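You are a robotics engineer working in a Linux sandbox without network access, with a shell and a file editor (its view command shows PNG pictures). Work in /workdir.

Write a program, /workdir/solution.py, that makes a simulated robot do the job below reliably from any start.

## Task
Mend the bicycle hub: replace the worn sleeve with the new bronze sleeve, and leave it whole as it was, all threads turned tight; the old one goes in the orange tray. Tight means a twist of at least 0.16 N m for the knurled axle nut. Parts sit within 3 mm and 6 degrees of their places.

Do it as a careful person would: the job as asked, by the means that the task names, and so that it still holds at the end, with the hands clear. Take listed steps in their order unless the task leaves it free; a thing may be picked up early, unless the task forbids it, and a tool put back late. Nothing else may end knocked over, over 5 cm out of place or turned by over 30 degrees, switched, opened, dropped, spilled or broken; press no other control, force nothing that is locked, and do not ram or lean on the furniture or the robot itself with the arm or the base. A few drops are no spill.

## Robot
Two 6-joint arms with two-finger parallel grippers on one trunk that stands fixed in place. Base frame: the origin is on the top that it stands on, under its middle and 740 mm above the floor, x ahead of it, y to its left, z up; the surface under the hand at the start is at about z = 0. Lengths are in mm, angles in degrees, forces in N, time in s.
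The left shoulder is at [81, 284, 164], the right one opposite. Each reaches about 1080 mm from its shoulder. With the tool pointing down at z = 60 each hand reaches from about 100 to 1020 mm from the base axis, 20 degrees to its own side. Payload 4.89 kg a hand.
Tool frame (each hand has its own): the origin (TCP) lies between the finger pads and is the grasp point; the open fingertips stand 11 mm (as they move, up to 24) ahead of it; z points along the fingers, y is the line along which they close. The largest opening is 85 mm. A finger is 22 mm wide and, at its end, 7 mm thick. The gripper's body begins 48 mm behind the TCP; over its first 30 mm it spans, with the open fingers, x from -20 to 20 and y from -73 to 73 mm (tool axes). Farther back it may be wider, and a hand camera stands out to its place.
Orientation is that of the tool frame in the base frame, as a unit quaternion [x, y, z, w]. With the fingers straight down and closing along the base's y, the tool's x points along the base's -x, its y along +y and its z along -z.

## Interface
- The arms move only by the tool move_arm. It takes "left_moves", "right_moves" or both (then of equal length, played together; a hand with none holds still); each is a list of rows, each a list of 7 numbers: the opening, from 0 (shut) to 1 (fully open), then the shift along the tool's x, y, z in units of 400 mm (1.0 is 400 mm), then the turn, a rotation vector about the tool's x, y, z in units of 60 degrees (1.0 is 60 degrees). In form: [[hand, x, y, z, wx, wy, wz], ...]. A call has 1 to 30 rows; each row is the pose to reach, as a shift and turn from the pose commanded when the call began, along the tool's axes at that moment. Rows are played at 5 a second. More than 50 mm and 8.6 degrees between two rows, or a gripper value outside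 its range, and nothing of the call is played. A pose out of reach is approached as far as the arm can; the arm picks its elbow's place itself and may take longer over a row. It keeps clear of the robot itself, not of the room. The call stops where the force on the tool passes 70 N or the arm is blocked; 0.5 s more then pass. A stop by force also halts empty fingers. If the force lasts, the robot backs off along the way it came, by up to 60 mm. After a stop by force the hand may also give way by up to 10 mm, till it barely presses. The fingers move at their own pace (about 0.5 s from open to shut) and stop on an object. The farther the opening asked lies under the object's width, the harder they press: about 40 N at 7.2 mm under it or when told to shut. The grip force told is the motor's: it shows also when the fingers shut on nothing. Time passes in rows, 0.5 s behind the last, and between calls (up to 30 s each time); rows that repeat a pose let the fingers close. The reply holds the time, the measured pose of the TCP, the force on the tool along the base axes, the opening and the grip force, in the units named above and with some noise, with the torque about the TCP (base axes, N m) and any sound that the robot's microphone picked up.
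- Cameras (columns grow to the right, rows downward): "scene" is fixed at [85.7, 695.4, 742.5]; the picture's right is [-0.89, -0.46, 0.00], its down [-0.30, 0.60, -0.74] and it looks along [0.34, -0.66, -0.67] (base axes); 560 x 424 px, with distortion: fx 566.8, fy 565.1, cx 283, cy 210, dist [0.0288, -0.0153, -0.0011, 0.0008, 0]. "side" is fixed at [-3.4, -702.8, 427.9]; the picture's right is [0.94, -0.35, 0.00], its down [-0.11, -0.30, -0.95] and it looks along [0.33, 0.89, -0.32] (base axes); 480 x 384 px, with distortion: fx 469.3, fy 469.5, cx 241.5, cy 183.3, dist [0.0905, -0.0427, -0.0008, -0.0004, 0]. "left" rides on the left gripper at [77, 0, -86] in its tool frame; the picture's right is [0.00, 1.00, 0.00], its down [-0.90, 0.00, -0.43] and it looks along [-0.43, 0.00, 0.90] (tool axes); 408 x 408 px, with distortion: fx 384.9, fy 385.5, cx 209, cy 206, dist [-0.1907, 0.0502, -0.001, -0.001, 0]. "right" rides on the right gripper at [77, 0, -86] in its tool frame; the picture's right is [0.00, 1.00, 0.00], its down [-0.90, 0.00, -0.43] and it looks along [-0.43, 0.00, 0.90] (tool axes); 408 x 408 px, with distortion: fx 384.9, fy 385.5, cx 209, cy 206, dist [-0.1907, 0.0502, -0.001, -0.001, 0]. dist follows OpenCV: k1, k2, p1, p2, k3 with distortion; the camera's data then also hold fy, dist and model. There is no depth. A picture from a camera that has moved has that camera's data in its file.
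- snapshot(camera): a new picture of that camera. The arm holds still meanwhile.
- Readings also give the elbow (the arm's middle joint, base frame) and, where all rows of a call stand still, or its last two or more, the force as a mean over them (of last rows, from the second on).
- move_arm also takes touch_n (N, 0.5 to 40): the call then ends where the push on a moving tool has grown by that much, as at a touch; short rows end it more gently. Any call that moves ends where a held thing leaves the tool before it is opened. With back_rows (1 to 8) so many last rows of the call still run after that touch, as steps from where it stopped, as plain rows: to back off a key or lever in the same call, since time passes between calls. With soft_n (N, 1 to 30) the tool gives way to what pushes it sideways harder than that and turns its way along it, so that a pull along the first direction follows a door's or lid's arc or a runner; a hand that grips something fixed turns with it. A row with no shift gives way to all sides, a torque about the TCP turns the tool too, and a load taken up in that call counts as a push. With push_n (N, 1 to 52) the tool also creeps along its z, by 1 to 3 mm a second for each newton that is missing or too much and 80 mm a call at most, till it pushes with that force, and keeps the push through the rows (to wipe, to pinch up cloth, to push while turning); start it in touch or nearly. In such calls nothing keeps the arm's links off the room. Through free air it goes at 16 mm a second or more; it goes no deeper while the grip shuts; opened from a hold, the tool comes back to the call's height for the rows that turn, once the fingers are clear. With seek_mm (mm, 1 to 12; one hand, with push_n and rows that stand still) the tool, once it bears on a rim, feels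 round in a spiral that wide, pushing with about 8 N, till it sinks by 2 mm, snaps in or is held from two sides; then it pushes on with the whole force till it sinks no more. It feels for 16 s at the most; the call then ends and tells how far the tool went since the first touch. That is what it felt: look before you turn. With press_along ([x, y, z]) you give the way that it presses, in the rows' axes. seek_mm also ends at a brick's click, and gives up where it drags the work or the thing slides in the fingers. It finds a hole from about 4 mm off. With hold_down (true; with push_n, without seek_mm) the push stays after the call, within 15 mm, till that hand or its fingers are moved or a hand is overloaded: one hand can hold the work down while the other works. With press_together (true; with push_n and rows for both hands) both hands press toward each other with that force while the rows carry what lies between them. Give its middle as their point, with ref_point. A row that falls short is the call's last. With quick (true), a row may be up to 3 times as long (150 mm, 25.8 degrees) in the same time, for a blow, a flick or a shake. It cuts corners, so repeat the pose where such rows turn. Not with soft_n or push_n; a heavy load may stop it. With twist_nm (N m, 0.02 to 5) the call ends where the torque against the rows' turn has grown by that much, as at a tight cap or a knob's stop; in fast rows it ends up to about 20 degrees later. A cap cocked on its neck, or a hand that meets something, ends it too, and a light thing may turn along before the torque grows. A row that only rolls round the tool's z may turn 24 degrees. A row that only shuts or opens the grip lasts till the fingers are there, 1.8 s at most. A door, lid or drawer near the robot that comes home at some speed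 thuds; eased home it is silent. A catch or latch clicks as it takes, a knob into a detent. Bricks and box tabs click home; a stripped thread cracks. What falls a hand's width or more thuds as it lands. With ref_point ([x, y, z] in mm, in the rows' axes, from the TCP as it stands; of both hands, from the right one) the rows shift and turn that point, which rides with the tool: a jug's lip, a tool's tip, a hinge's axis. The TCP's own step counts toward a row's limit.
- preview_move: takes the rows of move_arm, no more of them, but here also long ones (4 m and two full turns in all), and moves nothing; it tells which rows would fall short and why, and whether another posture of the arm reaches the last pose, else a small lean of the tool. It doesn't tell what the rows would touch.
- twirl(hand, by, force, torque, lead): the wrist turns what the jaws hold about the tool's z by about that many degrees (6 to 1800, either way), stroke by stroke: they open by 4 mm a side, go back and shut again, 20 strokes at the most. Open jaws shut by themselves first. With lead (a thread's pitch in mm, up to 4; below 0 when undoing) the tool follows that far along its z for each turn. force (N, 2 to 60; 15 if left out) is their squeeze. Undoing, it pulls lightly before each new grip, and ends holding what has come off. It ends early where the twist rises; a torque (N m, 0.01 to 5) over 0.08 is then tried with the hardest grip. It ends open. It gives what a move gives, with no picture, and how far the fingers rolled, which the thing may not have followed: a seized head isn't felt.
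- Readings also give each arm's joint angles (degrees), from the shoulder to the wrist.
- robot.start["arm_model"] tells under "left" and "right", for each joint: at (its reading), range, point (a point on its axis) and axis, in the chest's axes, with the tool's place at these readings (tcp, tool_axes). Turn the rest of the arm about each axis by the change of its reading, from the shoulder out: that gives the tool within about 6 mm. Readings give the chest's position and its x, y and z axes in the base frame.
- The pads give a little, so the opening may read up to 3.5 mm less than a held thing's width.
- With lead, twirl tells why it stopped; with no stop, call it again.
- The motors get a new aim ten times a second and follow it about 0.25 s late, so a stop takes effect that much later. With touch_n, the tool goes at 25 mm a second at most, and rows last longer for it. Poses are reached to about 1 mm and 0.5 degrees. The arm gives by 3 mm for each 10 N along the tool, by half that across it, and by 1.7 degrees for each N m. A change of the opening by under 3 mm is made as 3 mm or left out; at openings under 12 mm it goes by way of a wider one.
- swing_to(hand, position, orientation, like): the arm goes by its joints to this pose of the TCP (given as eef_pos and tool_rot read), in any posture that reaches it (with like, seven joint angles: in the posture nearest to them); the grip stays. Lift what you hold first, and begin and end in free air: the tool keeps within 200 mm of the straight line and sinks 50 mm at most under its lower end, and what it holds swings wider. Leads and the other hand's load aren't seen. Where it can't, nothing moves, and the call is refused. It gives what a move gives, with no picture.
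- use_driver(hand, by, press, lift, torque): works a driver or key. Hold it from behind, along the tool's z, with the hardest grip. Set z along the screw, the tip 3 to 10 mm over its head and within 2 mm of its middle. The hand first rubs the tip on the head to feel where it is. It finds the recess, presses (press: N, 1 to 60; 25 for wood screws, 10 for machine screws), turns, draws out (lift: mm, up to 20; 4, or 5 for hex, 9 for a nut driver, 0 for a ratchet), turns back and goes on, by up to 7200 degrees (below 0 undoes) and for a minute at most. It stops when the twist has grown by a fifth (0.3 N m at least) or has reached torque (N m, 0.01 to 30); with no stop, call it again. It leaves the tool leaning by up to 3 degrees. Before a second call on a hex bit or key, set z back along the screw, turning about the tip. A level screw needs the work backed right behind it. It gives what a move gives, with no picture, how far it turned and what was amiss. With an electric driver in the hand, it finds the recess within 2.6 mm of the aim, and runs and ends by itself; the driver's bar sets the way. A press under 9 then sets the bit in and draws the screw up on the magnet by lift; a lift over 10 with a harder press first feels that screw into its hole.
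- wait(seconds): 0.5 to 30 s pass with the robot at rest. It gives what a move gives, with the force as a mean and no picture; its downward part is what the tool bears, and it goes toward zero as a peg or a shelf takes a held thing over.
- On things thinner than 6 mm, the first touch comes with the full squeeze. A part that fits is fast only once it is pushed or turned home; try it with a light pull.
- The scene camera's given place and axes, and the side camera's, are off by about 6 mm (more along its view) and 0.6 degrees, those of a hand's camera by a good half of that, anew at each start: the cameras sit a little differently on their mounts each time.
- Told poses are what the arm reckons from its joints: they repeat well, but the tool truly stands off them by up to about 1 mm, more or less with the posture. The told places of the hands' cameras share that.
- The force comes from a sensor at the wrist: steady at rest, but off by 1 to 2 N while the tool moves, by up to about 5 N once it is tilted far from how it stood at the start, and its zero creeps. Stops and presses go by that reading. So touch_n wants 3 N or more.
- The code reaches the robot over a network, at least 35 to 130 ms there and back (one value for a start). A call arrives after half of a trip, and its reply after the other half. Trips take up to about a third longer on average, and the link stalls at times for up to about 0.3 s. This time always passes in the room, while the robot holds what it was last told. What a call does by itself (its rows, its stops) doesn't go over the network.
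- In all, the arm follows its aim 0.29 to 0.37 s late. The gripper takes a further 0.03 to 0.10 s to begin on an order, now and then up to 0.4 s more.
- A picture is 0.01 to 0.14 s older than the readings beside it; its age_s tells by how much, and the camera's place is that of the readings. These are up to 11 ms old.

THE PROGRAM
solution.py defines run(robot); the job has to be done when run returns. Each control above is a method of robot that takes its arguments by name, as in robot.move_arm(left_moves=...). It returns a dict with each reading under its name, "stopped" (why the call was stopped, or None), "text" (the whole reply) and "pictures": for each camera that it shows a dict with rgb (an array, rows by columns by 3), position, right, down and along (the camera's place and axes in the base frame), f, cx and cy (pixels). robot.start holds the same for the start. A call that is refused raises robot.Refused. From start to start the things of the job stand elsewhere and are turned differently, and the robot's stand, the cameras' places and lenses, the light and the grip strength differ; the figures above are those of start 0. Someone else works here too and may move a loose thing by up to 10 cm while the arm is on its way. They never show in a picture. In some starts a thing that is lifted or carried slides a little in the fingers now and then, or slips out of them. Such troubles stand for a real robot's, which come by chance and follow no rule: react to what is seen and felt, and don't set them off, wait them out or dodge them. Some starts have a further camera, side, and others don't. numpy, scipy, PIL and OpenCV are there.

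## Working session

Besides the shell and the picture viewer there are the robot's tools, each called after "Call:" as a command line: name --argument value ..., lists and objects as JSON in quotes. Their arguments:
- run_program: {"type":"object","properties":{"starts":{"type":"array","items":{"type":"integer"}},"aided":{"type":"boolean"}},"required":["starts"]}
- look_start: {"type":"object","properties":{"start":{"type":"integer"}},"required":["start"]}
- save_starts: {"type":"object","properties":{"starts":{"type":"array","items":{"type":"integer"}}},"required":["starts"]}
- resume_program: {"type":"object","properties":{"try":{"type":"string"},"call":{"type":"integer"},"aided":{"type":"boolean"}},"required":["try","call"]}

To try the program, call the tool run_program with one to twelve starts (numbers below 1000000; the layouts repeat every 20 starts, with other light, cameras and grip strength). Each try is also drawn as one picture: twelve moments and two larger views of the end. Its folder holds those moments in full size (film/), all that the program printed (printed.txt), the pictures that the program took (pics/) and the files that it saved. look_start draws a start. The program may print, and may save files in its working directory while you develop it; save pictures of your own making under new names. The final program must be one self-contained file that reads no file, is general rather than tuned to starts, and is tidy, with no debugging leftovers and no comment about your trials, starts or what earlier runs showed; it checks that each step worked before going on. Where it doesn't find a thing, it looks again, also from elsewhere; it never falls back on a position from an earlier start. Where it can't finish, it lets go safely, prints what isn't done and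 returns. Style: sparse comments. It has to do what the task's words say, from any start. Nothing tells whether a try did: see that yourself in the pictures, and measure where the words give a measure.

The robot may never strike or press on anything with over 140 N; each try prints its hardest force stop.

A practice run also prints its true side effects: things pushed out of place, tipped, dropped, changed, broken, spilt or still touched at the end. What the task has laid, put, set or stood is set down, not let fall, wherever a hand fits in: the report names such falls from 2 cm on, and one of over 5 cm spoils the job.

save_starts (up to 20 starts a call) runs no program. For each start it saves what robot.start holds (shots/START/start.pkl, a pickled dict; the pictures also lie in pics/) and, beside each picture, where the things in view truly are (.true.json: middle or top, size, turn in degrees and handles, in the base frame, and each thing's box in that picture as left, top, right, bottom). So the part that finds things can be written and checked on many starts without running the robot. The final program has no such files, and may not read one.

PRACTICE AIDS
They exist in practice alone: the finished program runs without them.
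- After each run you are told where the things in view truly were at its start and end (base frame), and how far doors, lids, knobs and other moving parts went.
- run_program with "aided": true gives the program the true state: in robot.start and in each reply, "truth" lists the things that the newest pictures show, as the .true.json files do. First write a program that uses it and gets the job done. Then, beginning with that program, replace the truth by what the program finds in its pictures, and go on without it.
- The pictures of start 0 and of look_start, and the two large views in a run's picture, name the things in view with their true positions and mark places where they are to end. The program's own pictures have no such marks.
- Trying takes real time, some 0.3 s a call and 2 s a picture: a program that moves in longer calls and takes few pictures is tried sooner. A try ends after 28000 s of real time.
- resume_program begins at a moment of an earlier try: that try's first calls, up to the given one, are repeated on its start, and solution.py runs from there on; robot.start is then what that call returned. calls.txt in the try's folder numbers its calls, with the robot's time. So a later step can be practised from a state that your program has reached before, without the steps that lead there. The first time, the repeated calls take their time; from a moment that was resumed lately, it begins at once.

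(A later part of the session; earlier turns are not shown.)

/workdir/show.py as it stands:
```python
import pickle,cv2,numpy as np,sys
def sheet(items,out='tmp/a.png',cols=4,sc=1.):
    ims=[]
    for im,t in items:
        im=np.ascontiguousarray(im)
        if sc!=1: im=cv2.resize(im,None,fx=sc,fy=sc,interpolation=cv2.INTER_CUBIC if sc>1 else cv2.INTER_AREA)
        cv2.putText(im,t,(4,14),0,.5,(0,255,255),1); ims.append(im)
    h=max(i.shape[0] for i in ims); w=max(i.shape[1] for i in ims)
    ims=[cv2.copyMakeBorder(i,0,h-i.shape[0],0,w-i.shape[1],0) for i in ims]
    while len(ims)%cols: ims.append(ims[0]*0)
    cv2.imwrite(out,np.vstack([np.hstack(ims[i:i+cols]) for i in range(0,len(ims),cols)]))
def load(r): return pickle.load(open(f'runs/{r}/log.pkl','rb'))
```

View /workdir/tmp/a.png

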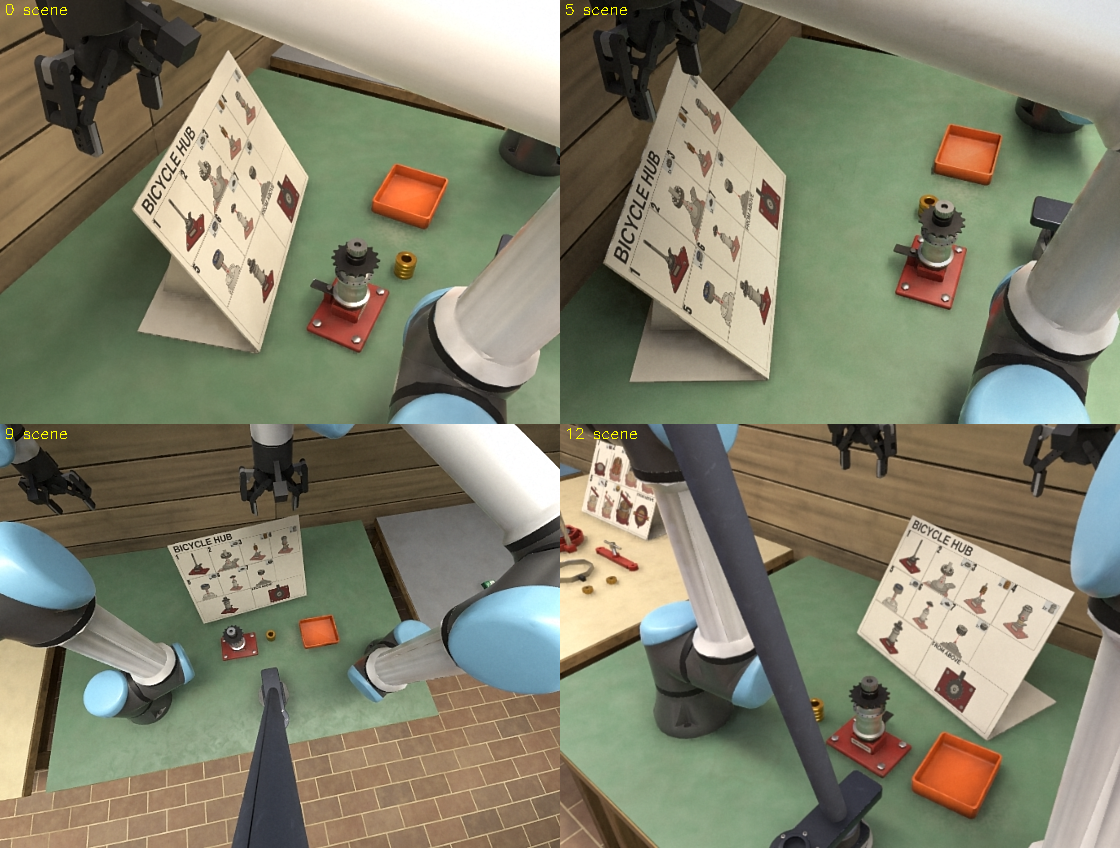

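View /workdir/tmp/b.png

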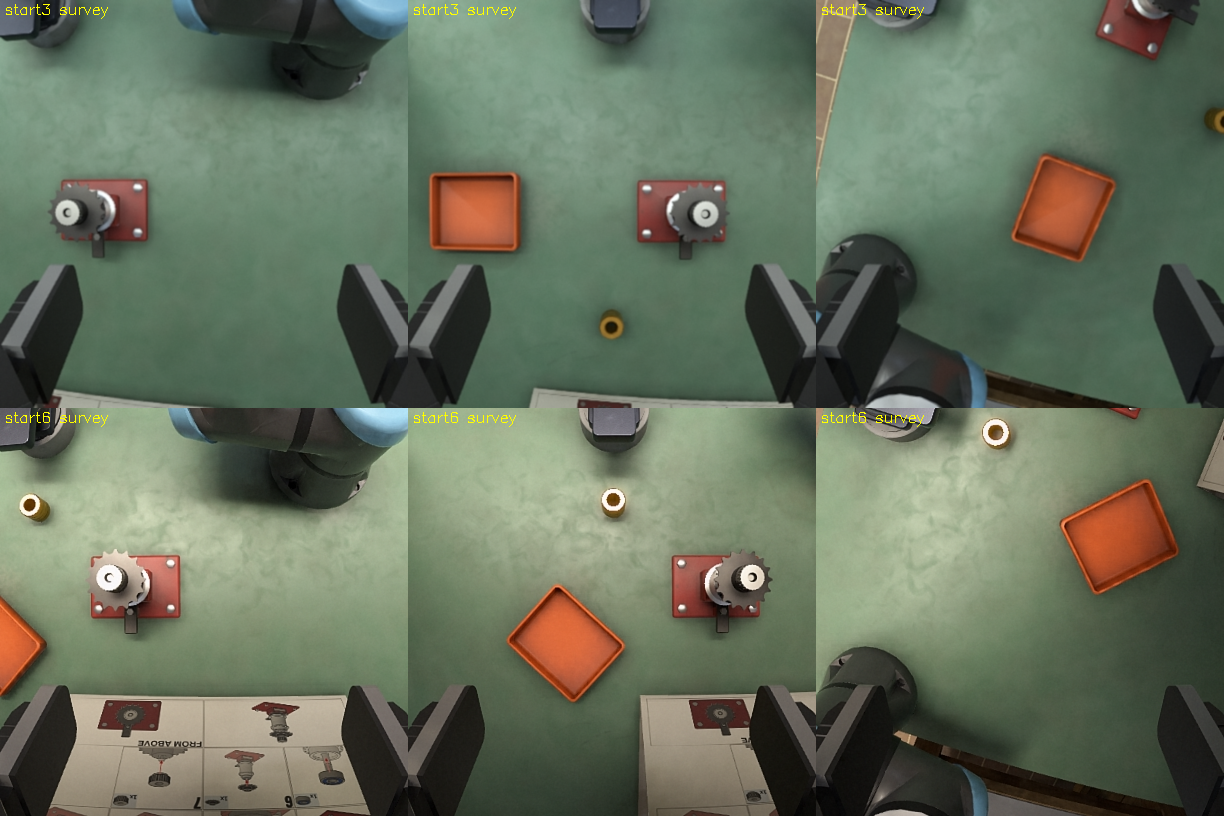

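```bash
mkdir -p /workdir/src && cd /workdir && cat > src/a_head.py <<'E'
"""Replace the worn sleeve of a bicycle hub, working with the left arm and its hand camera."""
import cv2
import numpy as np
from scipy.optimize import least_squares
from scipy.spatial.transform import Rotation as Rot

norm = np.linalg.norm
X, Y, Z = np.eye(3)
DOWN = Rot.from_quat([0, 1, 0, 0])
CAMERA_AT = np.array([77.0, 0.0, -86.0])
CAMERA_ALONG = np.array([-0.432, 0.0, 0.902])
WRIST = 242.0
WRIST_OFFSET = 134.0


class GiveUp(Exception):
    pass


def unit(v):
    return np.asarray(v, float) / max(norm(v), 1e-9)


def at(xy, z):
    return np.array([xy[0], xy[1], z], float)


def turn(vector):
    return Rot.from_rotvec(vector, degrees=True)


def wrap(angle):
    return (angle + 180.0) % 360.0 - 180.0


def heading(angle):
    return np.array([np.cos(np.radians(angle)), np.sin(np.radians(angle)), 0.0])


def bearing(v):
    return np.degrees(np.arctan2(v[1], v[0]))


def angle_between(a, b):
    return np.degrees(np.arccos(np.clip(unit(a) @ unit(b), -1, 1)))


def swing(a, b):
    """Rotation vector of the shortest turn from direction a to direction b."""
    return unit(np.cross(a, b)) * angle_between(a, b)


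def orient(yaw, lean=(0, 0, 0)):
    return turn(lean) * turn(Z * yaw) * DOWN


def yaw_and_lean(rot):
    lean = swing(-Z, rot.apply(Z))
    return (turn(-lean) * rot * DOWN.inv()).as_rotvec(degrees=True)[2], lean

E
cat > src/b_arm.py <<'E'

class Arm:
    """One arm, moved in base coordinates. pos and rot are commanded; tcp and tool are measured."""

    def __init__(self, robot, side):
        self.robot, self.side = robot, side
        self.base = at(robot.start['arm_model'][side]['point'][0], 0)
        self.opening = 85.0
        self.read(robot.start)
        self.pos, self.rot = self.tcp, self.tool

    def read(self, reply):
        self.tcp = np.array(reply[self.side + '_eef_pos'], float)
        self.tool = Rot.from_quat(reply[self.side + '_tool_rot'])
        self.force = np.array(reply[self.side + '_force'], float)
        self.twist = reply[self.side + '_ft_torque'][2]
        self.width = reply[self.side + '_gripper_width']
        self.wrist = reply[self.side + '_joint angles'][-1]
        self.stopped = reply['stopped']

    def rows(self, steps):
        rows = [[self.opening / 85, *(shift / 400), *(spin / 60)] for shift, spin in steps]
        return {self.side + '_moves': np.array(rows).tolist()}

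    def steps(self, poses):
        back = self.rot.inv()
        return [(back.apply(p - self.pos), (back * r).as_rotvec(degrees=True)) for p, r in poses]

    def play(self, steps, **options):
        """Play (shift, turn) steps in tool axes; False if the call was stopped."""
        self.read(self.robot.move_arm(**self.rows(steps), **options))
        shift, spin = steps[-1]
        if self.stopped:
            fine = [(np.zeros(3), np.zeros(3))] + steps
            fine = np.array([np.concatenate(step) for step in fine])
            fine = np.concatenate([np.linspace(a, b, 40) for a, b in zip(fine, fine[1:])])
            miss = norm(self.pos + self.rot.apply(fine[:, :3]) - self.tcp, axis=1)
            miss += np.degrees((self.tool.inv() * self.rot * turn(fine[:, 3:])).magnitude())
            shift, spin = np.split(fine[miss.argmin()], 2)
        self.pos, self.rot = self.pos + self.rot.apply(shift), self.rot * turn(spin)
        if 'push_n' in options or norm(self.pos - self.tcp) > 3.5:
            self.pos = self.tcp
        if np.degrees((self.tool.inv() * self.rot).magnitude()) > 3:
            self.rot = self.tool
        return not self.stopped

    def follow(self, poses, **options):
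        return all(self.play(self.steps(poses[i:i + 20]), **options) for i in range(0, len(poses), 20))

    def line(self, pos, step=30.0, hold=0, **options):
        count = max(1, int(np.ceil(norm(pos - self.pos) / step)))
        points = [*np.linspace(self.pos, pos, count + 1)[1:]] + [pos] * hold
        return self.follow([(p, self.rot) for p in points], **options)

    def jaws(self, opening):
        self.opening = min(opening, 85.0)
        return self.line(self.pos)

    def roll(self, angle, advance=0.0, step=23.5, **options):
        count = int(np.clip(np.ceil(abs(angle) / step), 1, 30))
        return self.play([(Z * advance * k, Z * angle * k) for k in np.arange(1, count + 1) / count], **options)

    def plane(self, pos, rot):
        """Heading of the vertical plane in which the arm stands for a tool pose."""
        wrist = (pos - rot.apply(Z) * WRIST - self.base)[:2]
        offset = np.degrees(np.arcsin(min(1.0, WRIST_OFFSET / norm(wrist))))
        return bearing(wrist) + offset * np.sign(self.base[1])

    def wrist_for(self, pos, rot):
        return wrap(yaw_and_lean(rot)[0] - self.plane(pos, rot))

    def arc(self, start, end, step=35.0):
        """Poses on a way that bends round the arm's own base and keeps the wrist roll in range."""
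        ends = []
        for pos, rot in (start, end):
            out = pos - self.base
            yaw = self.plane(pos, rot) + self.wrist_for(pos, rot)
            ends.append([norm(out[:2]), bearing(out), pos[2], yaw, *yaw_and_lean(rot)[1]])
        span = np.diff(ends, axis=0)[0]
        length = norm([span[0], np.radians(span[1]) * max(ends[0][0], ends[1][0]), span[2]])
        count = int(max(length / step, (abs(span[3]) + norm(span[4:])) / 8.3)) + 1
        return [(self.base + heading(e[1]) * e[0] + Z * e[2], orient(e[3], e[4:]))
                for e in np.linspace(*ends, count + 1)[1:]]

    def reaches(self, poses):
        """Ask the robot whether it can go through these poses in turn."""
        way = self.arc((self.pos, self.rot), poses[0])[::-6][::-1] + poses[1:]
        try:
            return 'short' not in self.robot.preview_move(**self.rows(self.steps(way)))['text']
        except self.robot.Refused:
            return False

    def viewpoint(self, target, distance, rot):
        return target - rot.apply(CAMERA_ALONG * distance + CAMERA_AT)

E
cat > exp7.py <<'E'
import pickle, sys, traceback
LOG = []
PARTS = {'knurled axle nut': (27, 140, 15, 26), 'sprocket': (29, 119, 20, 32.5), 'sealed bearing': (31, 107, 12, 28.5),
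    'hub shell': (42, 42, 68, 80.5), 'worn sleeve': (33, 54, 36, 49.5), 'bronze sleeve': (33, 54, 36, 49.5)}
def run(robot):
    out = sys.stdout; sys.stdout = open('log.txt', 'w')
    try: job(robot)
    except Exception as e: traceback.print_exc(file=sys.stdout); print(repr(e)[:200], file=out)
    finally: pickle.dump(LOG, open('log.pkl', 'wb')); sys.stdout.close(); sys.stdout = out

def job(robot):
    L = Arm(robot, 'left'); R = Arm(robot, 'right')
    T = {t['name']: t for t in robot.start['truth']}
    rng = np.random.default_rng(int(L.tcp[0] * 10))
    def shot(tag, A=L):
        r = robot.snapshot(camera=A.side)
        LOG.append(dict(tag=tag, pic=r['pictures'][A.side], p=A.tcp, quat=A.tool.as_quat(), w=A.width, truth=r['truth'], lp=L.tcp, lquat=L.tool.as_quat()))
        for t in r['truth']: T[t['name']] = t
    def go(A, p, rot, tag=''):
        ok = A.follow(A.arc((A.pos, A.rot), (np.array(p, float), rot)))
        print(tag, A.side, ok, A.stopped, np.round(p), 'err', np.round(A.tcp - p, 1), np.round((A.tool * rot.inv()).as_rotvec(degrees=True), 1), 'q6', A.wrist, round(A.wrist_for(A.pos, A.rot)), A.width)
        return ok
    show = abs(T['hub shell']['centre'][0] - 300) + abs(T['hub shell']['centre'][1] - 97) < 3
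    R.line(at(R.pos, 430)); L.line(at(L.pos, 430))
    park = lambda: go(R, [102, -915, 430], orient(-100), 'park')
    park()
    for t, yw, pt in (((290, 250, 0), 0, -25.6), ((290, 0, 0), 0, -25.6), ((250, -220, 0), -70, -8)):
        rot = orient(yw, heading(yw + 90) * -pt); go(L, L.viewpoint(np.array(t), 560, rot), rot); shot('survey')
    h = at(T['hub shell']['centre'], 0)
    for d, y in (((40, -60, 290), 0), ((-30, 60, 290), 0), ((0, 0, 200), 90), ((0, 0, 200), -170), ((0, 0, 200), -90), ((0, 0, 200), 0)):
        go(L, h + d, orient(y), 'calib'); shot('calib')
    def grab_axle(name):
        w, seat, H, g = PARTS[name]
        L.line(at(L.pos, max(L.pos[2], 230))); go(L, at(h, 230), orient(0)); L.jaws(w + 16); shot('stack ' + name)
        L.line(at(h, seat + g + 20)); L.line(at(h, seat + g), step=5, touch_n=8); L.jaws(0); shot('ref ' + name)
    def tumble(name, k):
        w, seat, H, g = PARTS[name]
        L.line(at(L.pos, 149 + g + 15), step=20)
        if show and L.width > 10:
            L.line(at(L.pos, 330)); th = -55; Hh = np.array([400., -60, 430]); d = heading(th)
            go(L, Hh, orient(th, heading(th - 90) * 90) * turn(Z * 0), 'show'); print('x', L.tool.apply(X))
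            c = Hh + d * (g - H / 2)
            rot = orient(th + 90); go(R, [400, -500, 520], rot); go(R, c + d * 25 + Z * 75, rot); shot('side ' + name, R)
            R.line(R.pos + d * 200); rot = orient(th + 90, heading(th + 90) * 90)
            go(R, Hh + d * 200, rot); R.line(Hh + d * (g + 45)); shot('under ' + name, R)
            R.line(Hh + d * (g + 45) - rot.apply(X) * 70); shot('under2 ' + name, R)
            R.line(Hh + d * 200); go(R, [400, -500, 520], orient(0)); park()
            go(L, Hh, orient(0))
        q = h + [[60, 150, 0], [110, -90, 0], [-30, -130, 0], [130, 60, 0], [20, 230, 0]][k]
        a = rng.uniform(-70, -20); ang = rng.choice([60, 75, 88]); rot = orient(a, heading(a - 90) * ang)
        go(L, at(q, 300), rot); L.line(at(q, 190 - ang * .2)); L.line(at(q, 150 if ang > 80 else 110), touch_n=8); L.jaws(85); L.line(at(q, 320))
        go(L, at(q, 320), orient(0)); robot.wait(seconds=4); shot('lost ' + name)
        for t in robot.snapshot(camera='scene')['truth']: T[t['name']] = t
        print('DROP', name, ang, T[name])
        q = at(T[name]['centre'], 0)
        for z, y in ((290, -30), (200, -30), (200, -120)):
            if L.reaches([(at(q, z), orient(y))]) and (z > 280 or q[0] < T['hub leaflet']['centre'][0] - 130): go(L, at(q, z), orient(y)); shot('tipped ' + name)
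        L.line(at(L.pos, 300))
    name = 'knurled axle nut'
    grab_axle(name); L.jaws(40)
    for k in range(12):
        L.roll(165 + L.wrist); L.jaws(0); L.roll(-330, -1.375)
        if k >= 5:
            z = L.pos.copy(); f0 = L.force[2]; L.line(z + Z * 3, step=1.5, hold=2)
            if f0 - L.force[2] < 4: break
            L.line(z)
        L.jaws(40)
    tumble(name, 0)
    for k, name in enumerate(('sprocket', 'sealed bearing', 'hub shell', 'worn sleeve')):
        grab_axle(name); tumble(name, k + 1)
    go(L, at(h, 230), orient(0)); shot('bare')
    for a in (-20, -100):
        rot = orient(a, heading(a - 90) * 75); p = L.viewpoint(at(h, 95), 260, rot)
        if L.reaches([(at(p, 300), rot), (p, rot)]): go(L, at(p, 300), rot); L.line(p, touch_n=8); shot('bare side'); L.line(at(p, 300))
E
cat src/a_head.py src/b_arm.py exp7.py > solution.py && python3 -c "import solution as s, numpy as np; r=s.orient(-55,s.heading(-145)*90); print(r.as_matrix().round(2)); print(s.orient(0,s.heading(90)*25.6).apply(s.CAMERA_ALONG)); print(s.orient(35,s.heading(35)*90).as_matrix().round(2))"
```

```text
[[-0.    0.82  0.57]
 [-0.    0.57 -0.82]
 [-1.   -0.    0.  ]]
[-1.49694012e-04  2.64615370e-17 -1.00011398e+00]
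[[-0.82 -0.   -0.57]
 [-0.57  0.    0.82]
 [ 0.    1.   -0.  ]]
```

```bash
cd /workdir && python3 - <<'E'
s=open('exp7.py').read()
s=s.replace("orient(th, heading(th - 90) * 90) * turn(Z * 0)","orient(th + 180, heading(th - 90) * 90)")
s=s.replace("""        a = rng.uniform(-70, -20); ang = rng.choice([60, 75, 88]); rot = orient(a, heading(a - 90) * ang)
        go(L, at(q, 300), rot); L.line(at(q, 190 - ang * .2)); L.line(at(q, 150 if ang > 80 else 110), touch_n=8); L.jaws(85); L.line(at(q, 320))
""","""        for _ in range(20):
            a = rng.uniform(110, 230); ang = rng.choice([45, 60, 72]); rot = orient(a + 180, heading(a - 90) * ang)
            if L.reaches([(at(q, 300), rot), (at(q, 230), rot)]): break
        L.line(at(L.pos, 300)); go(L, at(q, 300), rot); L.line(at(q, 300 - 70 * 1.0 if ang > 50 else 170), touch_n=8); L.jaws(85); L.line(at(q, 320))
""")
s=s.replace("heading(a - 90) * 75); p = L.viewpoint(at(h, 95), 260, rot)","heading(a - 90) * 40); p = L.viewpoint(at(h, 95), 220, rot)")
open('exp7.py','w').write(s)
E
cat src/a_head.py src/b_arm.py exp7.py > solution.py; python3 - <<'E'
import json,glob
for k in range(20):
    T={}
    for f in glob.glob(f'/workdir/shots/{k}/pics/*.true.json'):
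        for t in json.load(open(f))['things']: T[t['name']]=t
    print(k,T['hub shell']['centre'][:2],T['hub shell']['yaw'],T['bronze sleeve']['centre'][:2],T['orange tray']['top'][:2],T['hub leaflet']['centre'][:2],T['hub leaflet']['yaw'])
E
```

```text
0 [250.0, 147.0] -90.0 [200.0, 27.0] [250.0, -153.0] [487.0, 104.0] -74.0
1 [250.0, 147.0] -90.0 [350.0, 138.0] [250.0, -153.0] [557.0, 232.0] -81.0Traceback (most recent call last):
  File "<stdin>", line 6, in <module>
KeyError: 'top'
```

```bash
cd /workdir && cat > tmp/lay.py <<'E'
import json,glob
for k in range(20):
    T={}
    for f in glob.glob(f'/workdir/shots/{k}/pics/*.true.json'):
        for t in json.load(open(f))['things']: T[t['name']]=t
    g=lambda n: [int(v) for v in T[n].get('centre',T[n].get('top'))[:2]] if n in T else None
    print(k,'hub',g('hub shell'),T['hub shell']['yaw'],'new',g('bronze sleeve'),'tray',g('orange tray'),T['orange tray']['yaw'],'leaf',g('hub leaflet'),T['hub leaflet']['yaw'])
E
python3 tmp/lay.py
```

```text
0 hub [250, 147] -90.0 new [200, 27] tray [250, -153] -90.0 leaf [487, 104] -74.0
1 hub [250, 147] -90.0 new [350, 138] tray [250, -153] -90.0 leaf [557, 232] -81.0
2 hub [300, 47] -90.0 new [392, -74] tray [298, -199] 17.0 leaf [652, -5] -98.0
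3 hub [300, 97] -90.0 new [462, -5] tray [300, -203] -90.0 leaf [684, 77] -95.0
4 hub [250, 147] -90.0 new [154, 104] tray [276, -83] -35.0 leaf [584, 119] -108.0
5 hub [200, 97] -90.0 new [238, -28] tray [200, -203] -90.0 leaf [533, 199] -70.0
6 hub [250, 147] -90.0 new [133, -2] tray [329, -69] -133.0 leaf [505, 244] -91.0
7 hub [200, 147] -90.0 new [120, 153] tray [253, -14] 70.0 leaf [542, 86] -100.0
8 hub [250, 97] -90.0 new [217, 204] tray [250, -203] -90.0 leaf [528, 96] -90.0
9 hub [200, 97] -90.0 new [215, -25] tray [200, -203] -90.0 leaf [437, 25] -83.0
10 hub [300, 47] -90.0 new [310, 168] tray [300, -253] -90.0 leaf [603, -77] -98.0
11 hub [250, 147] -90.0 new [195, 47] tray [250, -153] -90.0 leaf [575, 234] -84.0
12 hub [200, 97] -90.0 new [196, 223] tray [235, -62] 8.0 leaf [499, 110] -107.0
13 hub [150, 47] -90.0 new [266, 89] tray [90, -154] -104.0 leaf [511, -18] -102.0Traceback (most recent call last):
  File "/workdir/tmp/lay.py", line 7, in <module>
    print(k,'hub',g('hub shell'),T['hub shell']['yaw'],'new',g('bronze sleeve'),'tray',g('orange tray'),T['orange tray']['yaw'],'leaf',g('hub leaflet'),T['hub leaflet']['yaw'])
                                                                                                        ~^^^^^^^^^^^^^^^
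KeyError: 'orange tray'
```

Call:
run_program --starts '[3,23,43,5,25,45,7,9,4,2]' --aided true

```text
start 3: the program ran to its end; ended at 337 s after 181 calls; force stops 0; side effects: scrap tray was pushed out of place; picture: runs/011_start3/film.png
truly, at the start (base frame, mm): bronze sleeve middle [462.0, -5.0, 18.0], turned -7.0 degrees; hub shell middle [300.0, 97.0, 76.0], turned -90.0 degrees; sprocket middle [300.0, 97.0, 129.0], turned -90.0 degrees; knurled axle nut middle [300.0, 97.0, 147.0], turned -90.0 degrees; orange tray top [300.0, -203.0, 4.0], turned -90.0 degrees; hub leaflet middle [684.0, 77.0, 133.0], turned -95.0 degrees; orange tray middle [300.0, -203.0, 15.0], turned -90.0 degrees
truly, at the end (base frame, mm): 
KeyError('sealed bearing')

start 23: the program ran to its end; ended at 502 s after 273 calls; force stops 0; side effects: coaster sleeve old was dropped, not set down; coaster shell was dropped, not set down; coaster nut was dropped, not set down; coaster sprocket was dropped, not set down; picture: runs/011_start23/film.png
truly, at the start (base frame, mm): bronze sleeve middle [462.0, -5.0, 18.0], turned -7.0 degrees; hub shell middle [300.0, 97.0, 76.0], turned -90.0 degrees; sprocket middle [300.0, 97.0, 129.0], turned -90.0 degrees; knurled axle nut middle [300.0, 97.0, 147.0], turned -90.0 degrees; orange tray top [300.0, -203.0, 4.0], turned -90.0 degrees; hub leaflet middle [684.0, 77.0, 133.0], turned -95.0 degrees; orange tray middle [300.0, -203.0, 15.0], turned -90.0 degrees
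truly, at the end (base frame, mm): 
KeyError('worn sleeve')

start 43: the program ran to its end; ended at 486 s after 273 calls; force stops 0; side effects: coaster sleeve old was dropped, not set down; picture: runs/011_start43/film.png
truly, at the start (base frame, mm): bronze sleeve middle [462.0, -5.0, 18.0], turned -7.0 degrees; hub shell middle [300.0, 97.0, 76.0], turned -90.0 degrees; sprocket middle [300.0, 97.0, 129.0], turned -90.0 degrees; knurled axle nut middle [300.0, 97.0, 147.0], turned -90.0 degrees; orange tray top [300.0, -203.0, 4.0], turned -90.0 degrees; hub leaflet middle [684.0, 77.0, 133.0], turned -95.0 degrees
truly, at the end (base frame, mm): 
KeyError('worn sleeve')

start 5: the program ran to its end; ended at 309 s after 190 calls; force stops 0; side effects: coaster sleeve old was dropped, not set down; coaster nut was dropped, not set down; coaster shell was dropped, not set down; coaster sprocket was dropped, not set down; picture: runs/011_start5/film.png
truly, at the start (base frame, mm): bronze sleeve middle [238.0, -28.0, 18.0], turned -180.0 degrees; hub shell middle [200.0, 97.0, 76.0], turned -90.0 degrees; sealed bearing middle [200.0, 97.0, 113.0], turned -90.0 degrees; sprocket middle [200.0, 97.0, 129.0], turned -90.0 degrees; knurled axle nut middle [200.0, 97.0, 147.0], turned -90.0 degrees; orange tray top [200.0, -203.0, 4.0], turned -90.0 degrees; hub leaflet middle [533.0, 199.0, 133.0], turned -70.0 degrees
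truly, at the end (base frame, mm): 
KeyError('worn sleeve')

start 25: the program ran to its end; ended at 312 s after 199 calls; force stops 0; side effects: coaster sleeve old was dropped, not set down; picture: runs/011_start25/film.png
truly, at the start (base frame, mm): bronze sleeve middle [238.0, -28.0, 18.0], turned -180.0 degrees; hub shell middle [200.0, 97.0, 76.0], turned -90.0 degrees; sprocket middle [200.0, 97.0, 129.0], turned -90.0 degrees; knurled axle nut middle [200.0, 97.0, 147.0], turned -90.0 degrees; hub leaflet middle [533.0, 199.0, 133.0], turned -70.0 degrees
truly, at the end (base frame, mm): ball ring middle [200.0, 97.0, 47.0], turned -90.0 degrees; bronze sleeve middle [234.0, -29.0, 18.0], turned 178.0 degrees; hub shell middle [322.0, 153.0, 28.0], turned -61.0 degrees; sealed bearing middle [49.0, -60.0, 6.0], turned -78.0 degrees; sprocket middle [285.0, -19.0, 10.0], turned -50.0 degrees; knurled axle nut middle [265.0, 253.0, 8.0], turned -78.0 degrees; worn sleeve middle [136.0, 321.0, 17.0], turned -85.0 degrees; puncture kit middle [120.0, -930.0, 8.0], turned -6.0 degrees; valve box middle [250.0, -930.0, 8.0], turned 5.0 degrees; orange tray middle [200.0, -203.0, 15.0], turned -90.0 degrees

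start 45: the program ran to its end; ended at 298 s after 191 calls; force stops 0; side effects: coaster sleeve old was dropped, not set down; coaster shell was dropped, not set down; coaster nut was dropped, not set down; coaster sprocket was dropped, not set down; picture: runs/011_start45/film.png
truly, at the start (base frame, mm): bronze sleeve middle [238.0, -28.0, 18.0], turned -180.0 degrees; hub shell middle [200.0, 97.0, 76.0], turned -90.0 degrees; sprocket middle [200.0, 97.0, 129.0], turned -90.0 degrees; knurled axle nut middle [200.0, 97.0, 147.0], turned -90.0 degrees; orange tray top [200.0, -203.0, 4.0], turned -90.0 degrees; hub leaflet middle [533.0, 199.0, 133.0], turned -70.0 degrees
truly, at the end (base frame, mm): 
KeyError('worn sleeve')

start 7: the program ran to its end; ended at 300 s after 196 calls; force stops 0; side effects: coaster sleeve old on the floor; coaster sleeve old was dropped, not set down; coaster sprocket was dropped, not set down; coaster nut was dropped, not set down; picture: runs/011_start7/film.png
truly, at the start (base frame, mm): bronze sleeve middle [120.0, 153.0, 18.0], turned -67.0 degrees; hub shell middle [200.0, 147.0, 76.0], turned -90.0 degrees; sprocket middle [200.0, 147.0, 129.0], turned -90.0 degrees; knurled axle nut middle [200.0, 147.0, 147.0], turned -90.0 degrees; orange tray top [253.0, -14.0, 4.0], turned 70.0 degrees; hub leaflet middle [542.0, 86.0, 133.0], turned -100.0 degrees; orange tray middle [253.0, -14.0, 15.0], turned 70.0 degrees
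truly, at the end (base frame, mm): ball ring middle [200.0, 147.0, 47.0], turned -90.0 degrees; bronze sleeve middle [120.0, 153.0, 18.0], turned -67.0 degrees; hub shell middle [330.0, 207.0, 28.0], turned -136.0 degrees; sealed bearing middle [57.0, 83.0, 6.0], turned -120.0 degrees; sprocket middle [329.0, 82.0, 10.0], turned -63.0 degrees; knurled axle nut middle [166.0, 300.0, 8.0], turned -38.0 degrees; orange tray top [250.0, -26.0, 4.0], turned 71.0 degrees; orange tray middle [250.0, -26.0, 15.0], turned 71.0 degrees; puncture kit middle [120.0, -880.0, 8.0], turned -6.0 degrees; brown mailer left inner wall middle [170.0, -1008.0, 2.0], turned to 0.0 degrees (shut 90.0, open 0.0); valve box middle [250.0, -880.0, 8.0], turned 5.0 degrees
truly, parts that move: brown mailer left inner wall turns from 90 (shut) to 0 (open) degrees: 0 at the start, 0 to 0 on the way, 0 at the end

start 9: the program ran to its end; ended at 216 s after 131 calls; force stops 0; side effects: none; picture: runs/011_start9/film.png
truly, at the start (base frame, mm): bronze sleeve middle [215.0, -25.0, 18.0], turned 99.0 degrees; hub shell middle [200.0, 97.0, 76.0], turned -90.0 degrees; sprocket middle [200.0, 97.0, 129.0], turned -90.0 degrees; knurled axle nut middle [200.0, 97.0, 147.0], turned -90.0 degrees; orange tray top [200.0, -203.0, 4.0], turned -90.0 degrees; hub leaflet middle [437.0, 25.0, 133.0], turned -83.0 degrees
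truly, at the end (base frame, mm): 
KeyError('sealed bearing')

start 4: the program ran to its end; ended at 227 s after 132 calls; force stops 0; side effects: none; picture: runs/011_start4/film.png
truly, at the start (base frame, mm): bronze sleeve middle [154.0, 104.0, 18.0], turned 17.0 degrees; hub shell middle [250.0, 147.0, 76.0], turned -90.0 degrees; sprocket middle [250.0, 147.0, 129.0], turned -90.0 degrees; knurled axle nut middle [250.0, 147.0, 147.0], turned -90.0 degrees; orange tray top [276.0, -83.0, 4.0], turned -35.0 degrees; hub leaflet middle [584.0, 119.0, 133.0], turned -108.0 degrees; orange tray middle [276.0, -83.0, 15.0], turned -35.0 degrees
truly, at the end (base frame, mm): 
KeyError('sealed bearing')

start 2: the program ran to its end; ended at 312 s after 190 calls; force stops 0; side effects: coaster sleeve old was dropped, not set down; picture: runs/011_start2/film.png
truly, at the start (base frame, mm): bronze sleeve middle [392.0, -74.0, 18.0], turned 154.0 degrees; hub shell middle [300.0, 47.0, 76.0], turned -90.0 degrees; sprocket middle [300.0, 47.0, 129.0], turned -90.0 degrees; knurled axle nut middle [300.0, 47.0, 147.0], turned -90.0 degrees; orange tray top [298.0, -199.0, 4.0], turned 17.0 degrees; hub leaflet middle [652.0, -5.0, 133.0], turned -98.0 degrees; orange tray middle [298.0, -199.0, 15.0], turned 17.0 degrees
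truly, at the end (base frame, mm): 
KeyError('worn sleeve')
```

```bash
cd /workdir && grep -h DROP runs/011_*/log.txt | cut -c1-210; head -30 runs/011_start23/log.txt | cut -c1-200; cat > tmp/v3.py <<'E'
import sys; sys.path.insert(0,'.')
from show import *
L=load('011_start23')
items=[(e['pic']['rgb'][:,:,::-1],e['tag']) for e in L if e['tag'].split()[0] in('side','under','under2')]
sheet(items[:9],'tmp/a.png',3,1.25)
sheet(items[9:],'tmp/b.png',3,1.25)
E
python3 tmp/v3.py
```

```text
DROP knurled axle nut 72 {'name': 'knurled axle nut', 'centre': [410.0, 188.0, 8.0], 'size': [27.0, 27.0, 15.0], 'yaw': -30.0, 'tilt': 0, 'foot_top_z': [0.0, 15.0]}
DROP sprocket 72 {'name': 'sprocket', 'centre': [300.0, 47.0, 129.0], 'size': [68.0, 68.0, 20.0], 'yaw': -90.0, 'tilt': 0, 'foot_top_z': [119.0, 139.0]}
DROP sealed bearing 60 {'name': 'sealed bearing', 'centre': [300.0, 47.0, 113.0], 'size': [31.0, 31.0, 12.0], 'yaw': -90.0, 'tilt': 0, 'foot_top_z': [107.0, 119.0]}
DROP hub shell 45 {'name': 'hub shell', 'centre': [300.0, 47.0, 76.0], 'size': [55.0, 55.0, 68.0], 'yaw': -90.0, 'tilt': 0, 'foot_top_z': [42.0, 110.0]}
    print('DROP', name, ang, T[name])
DROP knurled axle nut 60 {'name': 'knurled axle nut', 'centre': [336.0, 265.0, 8.0], 'size': [27.0, 27.0, 15.0], 'yaw': -90.0, 'tilt': 0, 'foot_top_z': [0.0, 15.0]}
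DROP sprocket 45 {'name': 'sprocket', 'centre': [415.0, 10.0, 10.0], 'size': [68.0, 68.0, 20.0], 'yaw': -90.0, 'tilt': 180, 'foot_top_z': [0.0, 20.0]}
DROP sealed bearing 72 {'name': 'sealed bearing', 'centre': [411.0, -75.0, 428.0], 'size': [31.0, 31.0, 12.0], 'yaw': 35.0, 'tilt': 88, 'foot_top_z': [411.0, 445.0]}
DROP hub shell 60 {'name': 'hub shell', 'centre': [300.0, 97.0, 76.0], 'size': [55.0, 55.0, 68.0], 'yaw': -90.0, 'tilt': 0, 'foot_top_z': [42.0, 110.0]}
    print('DROP', name, ang, T[name])
DROP knurled axle nut 72 {'name': 'knurled axle nut', 'centre': [265.0, 253.0, 8.0], 'size': [27.0, 27.0, 15.0], 'yaw': -78.0, 'tilt': 180, 'foot_top_z': [0.0, 15.0]}
DROP sprocket 45 {'name': 'sprocket', 'centre': [285.0, -19.0, 10.0], 'size': [68.0, 68.0, 20.0], 'yaw': -50.0, 'tilt': 0, 'foot_top_z': [0.0, 20.0]}
DROP sealed bearing 45 {'name': 'sealed bearing', 'centre': [49.0, -60.0, 6.0], 'size': [31.0, 31.0, 12.0], 'yaw': -78.0, 'tilt': 180, 'foot_top_z': [0.0, 12.0]}
DROP hub shell 45 {'name': 'hub shell', 'centre': [322.0, 153.0, 28.0], 'size': [55.0, 55.0, 68.0], 'yaw': -61.0, 'tilt': 90, 'foot_top_z': [1.0, 56.0]}
DROP worn sleeve 45 {'name': 'worn sleeve', 'centre': [136.0, 321.0, 17.0], 'size': [33.0, 33.0, 36.0], 'yaw': -85.0, 'tilt': 90, 'foot_top_z': [1.0, 34.0]}
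DROP knurled axle nut 45 {'name': 'knurled axle nut', 'centre': [403.0, -61.0, 420.0], 'size': [27.0, 27.0, 15.0], 'yaw': 37.0, 'tilt': 82, 'foot_top_z': [401.0, 438.0]}
DROP sprocket 72 {'name': 'sprocket', 'centre': [300.0, 97.0, 129.0], 'size': [68.0, 68.0, 20.0], 'yaw': -90.0, 'tilt': 0, 'foot_top_z': [119.0, 139.0]}
    print('DROP', name, ang, T[name])
DROP knurled axle nut 72 {'name': 'knurled axle nut', 'centre': [250.0, 147.0, 147.0], 'size': [27.0, 27.0, 15.0], 'yaw': -90.0, 'tilt': 0, 'foot_top_z': [140.0, 155.0]}
DROP sprocket 45 {'name': 'sprocket', 'centre': [250.0, 147.0, 129.0], 'size': [68.0, 68.0, 20.0], 'yaw': -90.0, 'tilt': 0, 'foot_top_z': [119.0, 139.0]}
    print('DROP', name, ang, T[name])
DROP knurled axle nut 60 {'name': 'knurled axle nut', 'centre': [324.0, 273.0, 8.0], 'size': [27.0, 27.0, 15.0], 'yaw': -101.0, 'tilt': 0, 'foot_top_z': [0.0, 15.0]}
DROP sprocket 72 {'name': 'sprocket', 'centre': [410.0, -74.0, 427.0], 'size': [68.0, 68.0, 20.0], 'yaw': 35.0, 'tilt': 88, 'foot_top_z': [391.0, 464.0]}
DROP sealed bearing 72 {'name': 'sealed bearing', 'centre': [300.0, 97.0, 113.0], 'size': [31.0, 31.0, 12.0], 'yaw': -90.0, 'tilt': 0, 'foot_top_z': [107.0, 119.0]}
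DROP hub shell 60 {'name': 'hub shell', 'centre': [300.0, 97.0, 76.0], 'size': [55.0, 55.0, 68.0], 'yaw': -90.0, 'tilt': 0, 'foot_top_z': [42.0, 110.0]}
    print('DROP', name, ang, T[name])
DROP knurled axle nut 60 {'name': 'knurled axle nut', 'centre': [209.0, 265.0, 14.0], 'size': [27.0, 27.0, 15.0], 'yaw': -109.0, 'tilt': 90, 'foot_top_z': [-5.0, 33.0]}
DROP sprocket 60 {'name': 'sprocket', 'centre': [200.0, 97.0, 129.0], 'size': [68.0, 68.0, 20.0], 'yaw': -90.0, 'tilt': 0, 'foot_top_z': [119.0, 139.0]}
DROP sealed bearing 72 {'name': 'sealed bearing', 'centre': [200.0, 97.0, 113.0], 'size': [31.0, 31.0, 12.0], 'yaw': -90.0, 'tilt': 0, 'foot_top_z': [107.0, 119.0]}
DROP hub shell 72 {'name': 'hub shell', 'centre': [200.0, 97.0, 76.0], 'size': [55.0, 55.0, 68.0], 'yaw': -90.0, 'tilt': 0, 'foot_top_z': [42.0, 110.0]}
    print('DROP', name, ang, T[name])
DROP knurled axle nut 45 {'name': 'knurled axle nut', 'centre': [200.0, 97.0, 147.0], 'size': [27.0, 27.0, 15.0], 'yaw': -90.0, 'tilt': 0, 'foot_top_z': [140.0, 155.0]}
DROP sprocket 45 {'name': 'sprocket', 'centre': [200.0, 97.0, 129.0], 'size': [68.0, 68.0, 20.0], 'yaw': -90.0, 'tilt': 0, 'foot_top_z': [119.0, 139.0]}
DROP sealed bearing 45 {'name': 'sealed bearing', 'centre': [200.0, 97.0, 113.0], 'size': [31.0, 31.0, 12.0], 'yaw': -90.0, 'tilt': 0, 'foot_top_z': [107.0, 119.0]}
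DROP hub shell 72 {'name': 'hub shell', 'centre': [200.0, 97.0, 76.0], 'size': [55.0, 55.0, 68.0], 'yaw': -90.0, 'tilt': 0, 'foot_top_z': [42.0, 110.0]}
    print('DROP', name, ang, T[name])
DROP knurled axle nut 60 {'name': 'knurled axle nut', 'centre': [190.0, 356.0, 8.0], 'size': [27.0, 27.0, 15.0], 'yaw': -172.0, 'tilt': 180, 'foot_top_z': [0.0, 15.0]}
DROP sprocket 45 {'name': 'sprocket', 'centre': [329.0, 82.0, 10.0], 'size': [68.0, 68.0, 20.0], 'yaw': -63.0, 'tilt': 0, 'foot_top_z': [0.0, 20.0]}
DROP sealed bearing 45 {'name': 'sealed bearing', 'centre': [57.0, 83.0, 6.0], 'size': [31.0, 31.0, 12.0], 'yaw': -120.0, 'tilt': 180, 'foot_top_z': [0.0, 12.0]}
DROP hub shell 45 {'name': 'hub shell', 'centre': [330.0, 207.0, 28.0], 'size': [55.0, 55.0, 68.0], 'yaw': -136.0, 'tilt': 90, 'foot_top_z': [1.0, 56.0]}
DROP worn sleeve 72 {'name': 'worn sleeve', 'centre': [-50.0, 471.0, -723.0], 'size': [33.0, 33.0, 36.0], 'yaw': -29.0, 'tilt': 90, 'foot_top_z': [-745.0, -700.0]}
DROP knurled axle nut 45 {'name': 'knurled axle nut', 'centre': [200.0, 97.0, 147.0], 'size': [27.0, 27.0, 15.0], 'yaw': -90.0, 'tilt': 0, 'foot_top_z': [140.0, 155.0]}
DROP sprocket 45 {'name': 'sprocket', 'centre': [200.0, 97.0, 129.0], 'size': [68.0, 68.0, 20.0], 'yaw': -90.0, 'tilt': 0, 'foot_top_z': [119.0, 139.0]}
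    print('DROP', name, ang, T[name])
park right True None [ 102 -915  430] err [-0.5  0.   0.2] [ 0.2 -0.  -0.1] q6 -0.7 1 85.3
 left True None [322. 250. 449.] err [ 0.   0.1 -0.3] [ 0.2 -0.3 -0.2] q6 5.0 6 85.3
 left True None [322.  -0. 449.] err [-0.2 -0.4 -0.4] [ 0.1 -0.2 -0.2] q6 32.2 35 85.3
 left True None [ 214. -121.  438.] err [0.2 0.  0. ] [ 0.2 -0.2  0.2] q6 -8.8 -9 85.3
calib left True None [340.  37. 290.] err [-0.2 -0.3  0.1] [-0.2  0.  -0.1] q6 37.3 37 85.3
calib left True None [270. 157. 290.] err [-0.4 -0.1 -0.3] [-0.3 -0.2 -0.2] q6 27.7 28 85.3
calib left True None [300.  97. 200.] err [-0.3  0.3 -0.3] [-0.  -0.   0.1] q6 124.0 124 85.3
calib left True None [300.  97. 200.] err [-0.3  0.1 -0.1] [-0.   0.1 -0. ] q6 -136.1 -136 85.3
calib left True None [300.  97. 200.] err [-0.1  0.1 -0.2] [-0.2 -0.1  0.1] q6 -56.0 -56 85.3
calib left True None [300.  97. 200.] err [-0.1  0.  -0.4] [0.  0.  0.2] q6 34.1 34 85.3
 left True None [300.  97. 230.] err [-0.3 -0.1  0. ] [0. 0. 0.] q6 34.0 34 85.3
show left True None [400. -60. 430.] err [-7.3 14.4 -7.7] [ 7.1  3.9 -0.3] q6 175.4 154 28.1
x [ 0.06767787 -0.12312526  0.99008074]
 right True None [ 400 -500  520] err [-0.4  0.4  0.3] [0.1 0.1 0. ] q6 -70.7 71 85.3
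 right True None [425. -96. 505.] err [ 0.   0.  -0.3] [-0.1  0.2 -0.1] q6 -9.2 9 85.3
 right True None [ 515. -224.  430.] err [-0.2 -0.6  0.5] [ 0.  -0.1  0.2] q6 -90.1 48 85.3
 right True None [ 400 -500  520] err [-0.1  0.3  0.5] [-0.2  0.  -0.3] q6 -35.4 36 85.3
park right True None [ 102 -915  430] err [-0.7 -0.2  0.9] [ 0.2 -0.   0. ] q6 -1.0 1 85.3
 left True None [400. -60. 430.] err [-0.2 -0.1 -0.7] [ 0.2 -0.1  0.2] q6 41.8 42 28.1
 left True None [360. 247. 300.] err [-0.5  0.1  0.6] [ 0.1 -0.1  0.2] q6 -8.2 -16 28.1
 left True None [360. 247. 320.] err [-0.6  0.3  0.3] [ 0.1  0.1 -0.2] q6 7.0 7 85.3
DROP knurled axle nut 60 {'name': 'knurled axle nut', 'centre': [336.0, 265.0, 8.0], 'size': [27.0, 27.0, 15.0], 'yaw': -90.0, 'tilt': 0, 'foot_top_z': [0.0, 15.0]}
 left True None [336. 265. 290.] err [-0.3  0.2  0.6] [0.  0.1 0.1] q6 -25.6 -26 85.3
 left True None [336. 265. 200.] err [-0.2  0.6  0. ] [0.1 0.2 0.2] q6 -25.6 -26 85.3
 left True None [336. 265. 200.] err [-0.1  0.5 -0.1] [0.3 0.  0. ] q6 -115.7 -116 85.3
 left True None [300.  97. 230.] err [-0.1  0.5  0. ] [0.2 0.2 0.1] q6 34.0 34 85.3
show left True None [400. -60. 430.] err [-2.4  3.5 -2.8] [ 4.1 -1.7  0. ] q6 175.3 153 29.2
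x [-0.02897119 -0.07099107  0.99705614]
 right True None [ 400 -500  520] err [-0.4 -0.2  0.2] [-0.   0.1  0.2] q6 -71.0 71 85.3
 right True None [427. -99. 505.] err [-0.3  0.4 -0.5] [-0.   0.1  0.2] q6 -9.8 10 85.3
```

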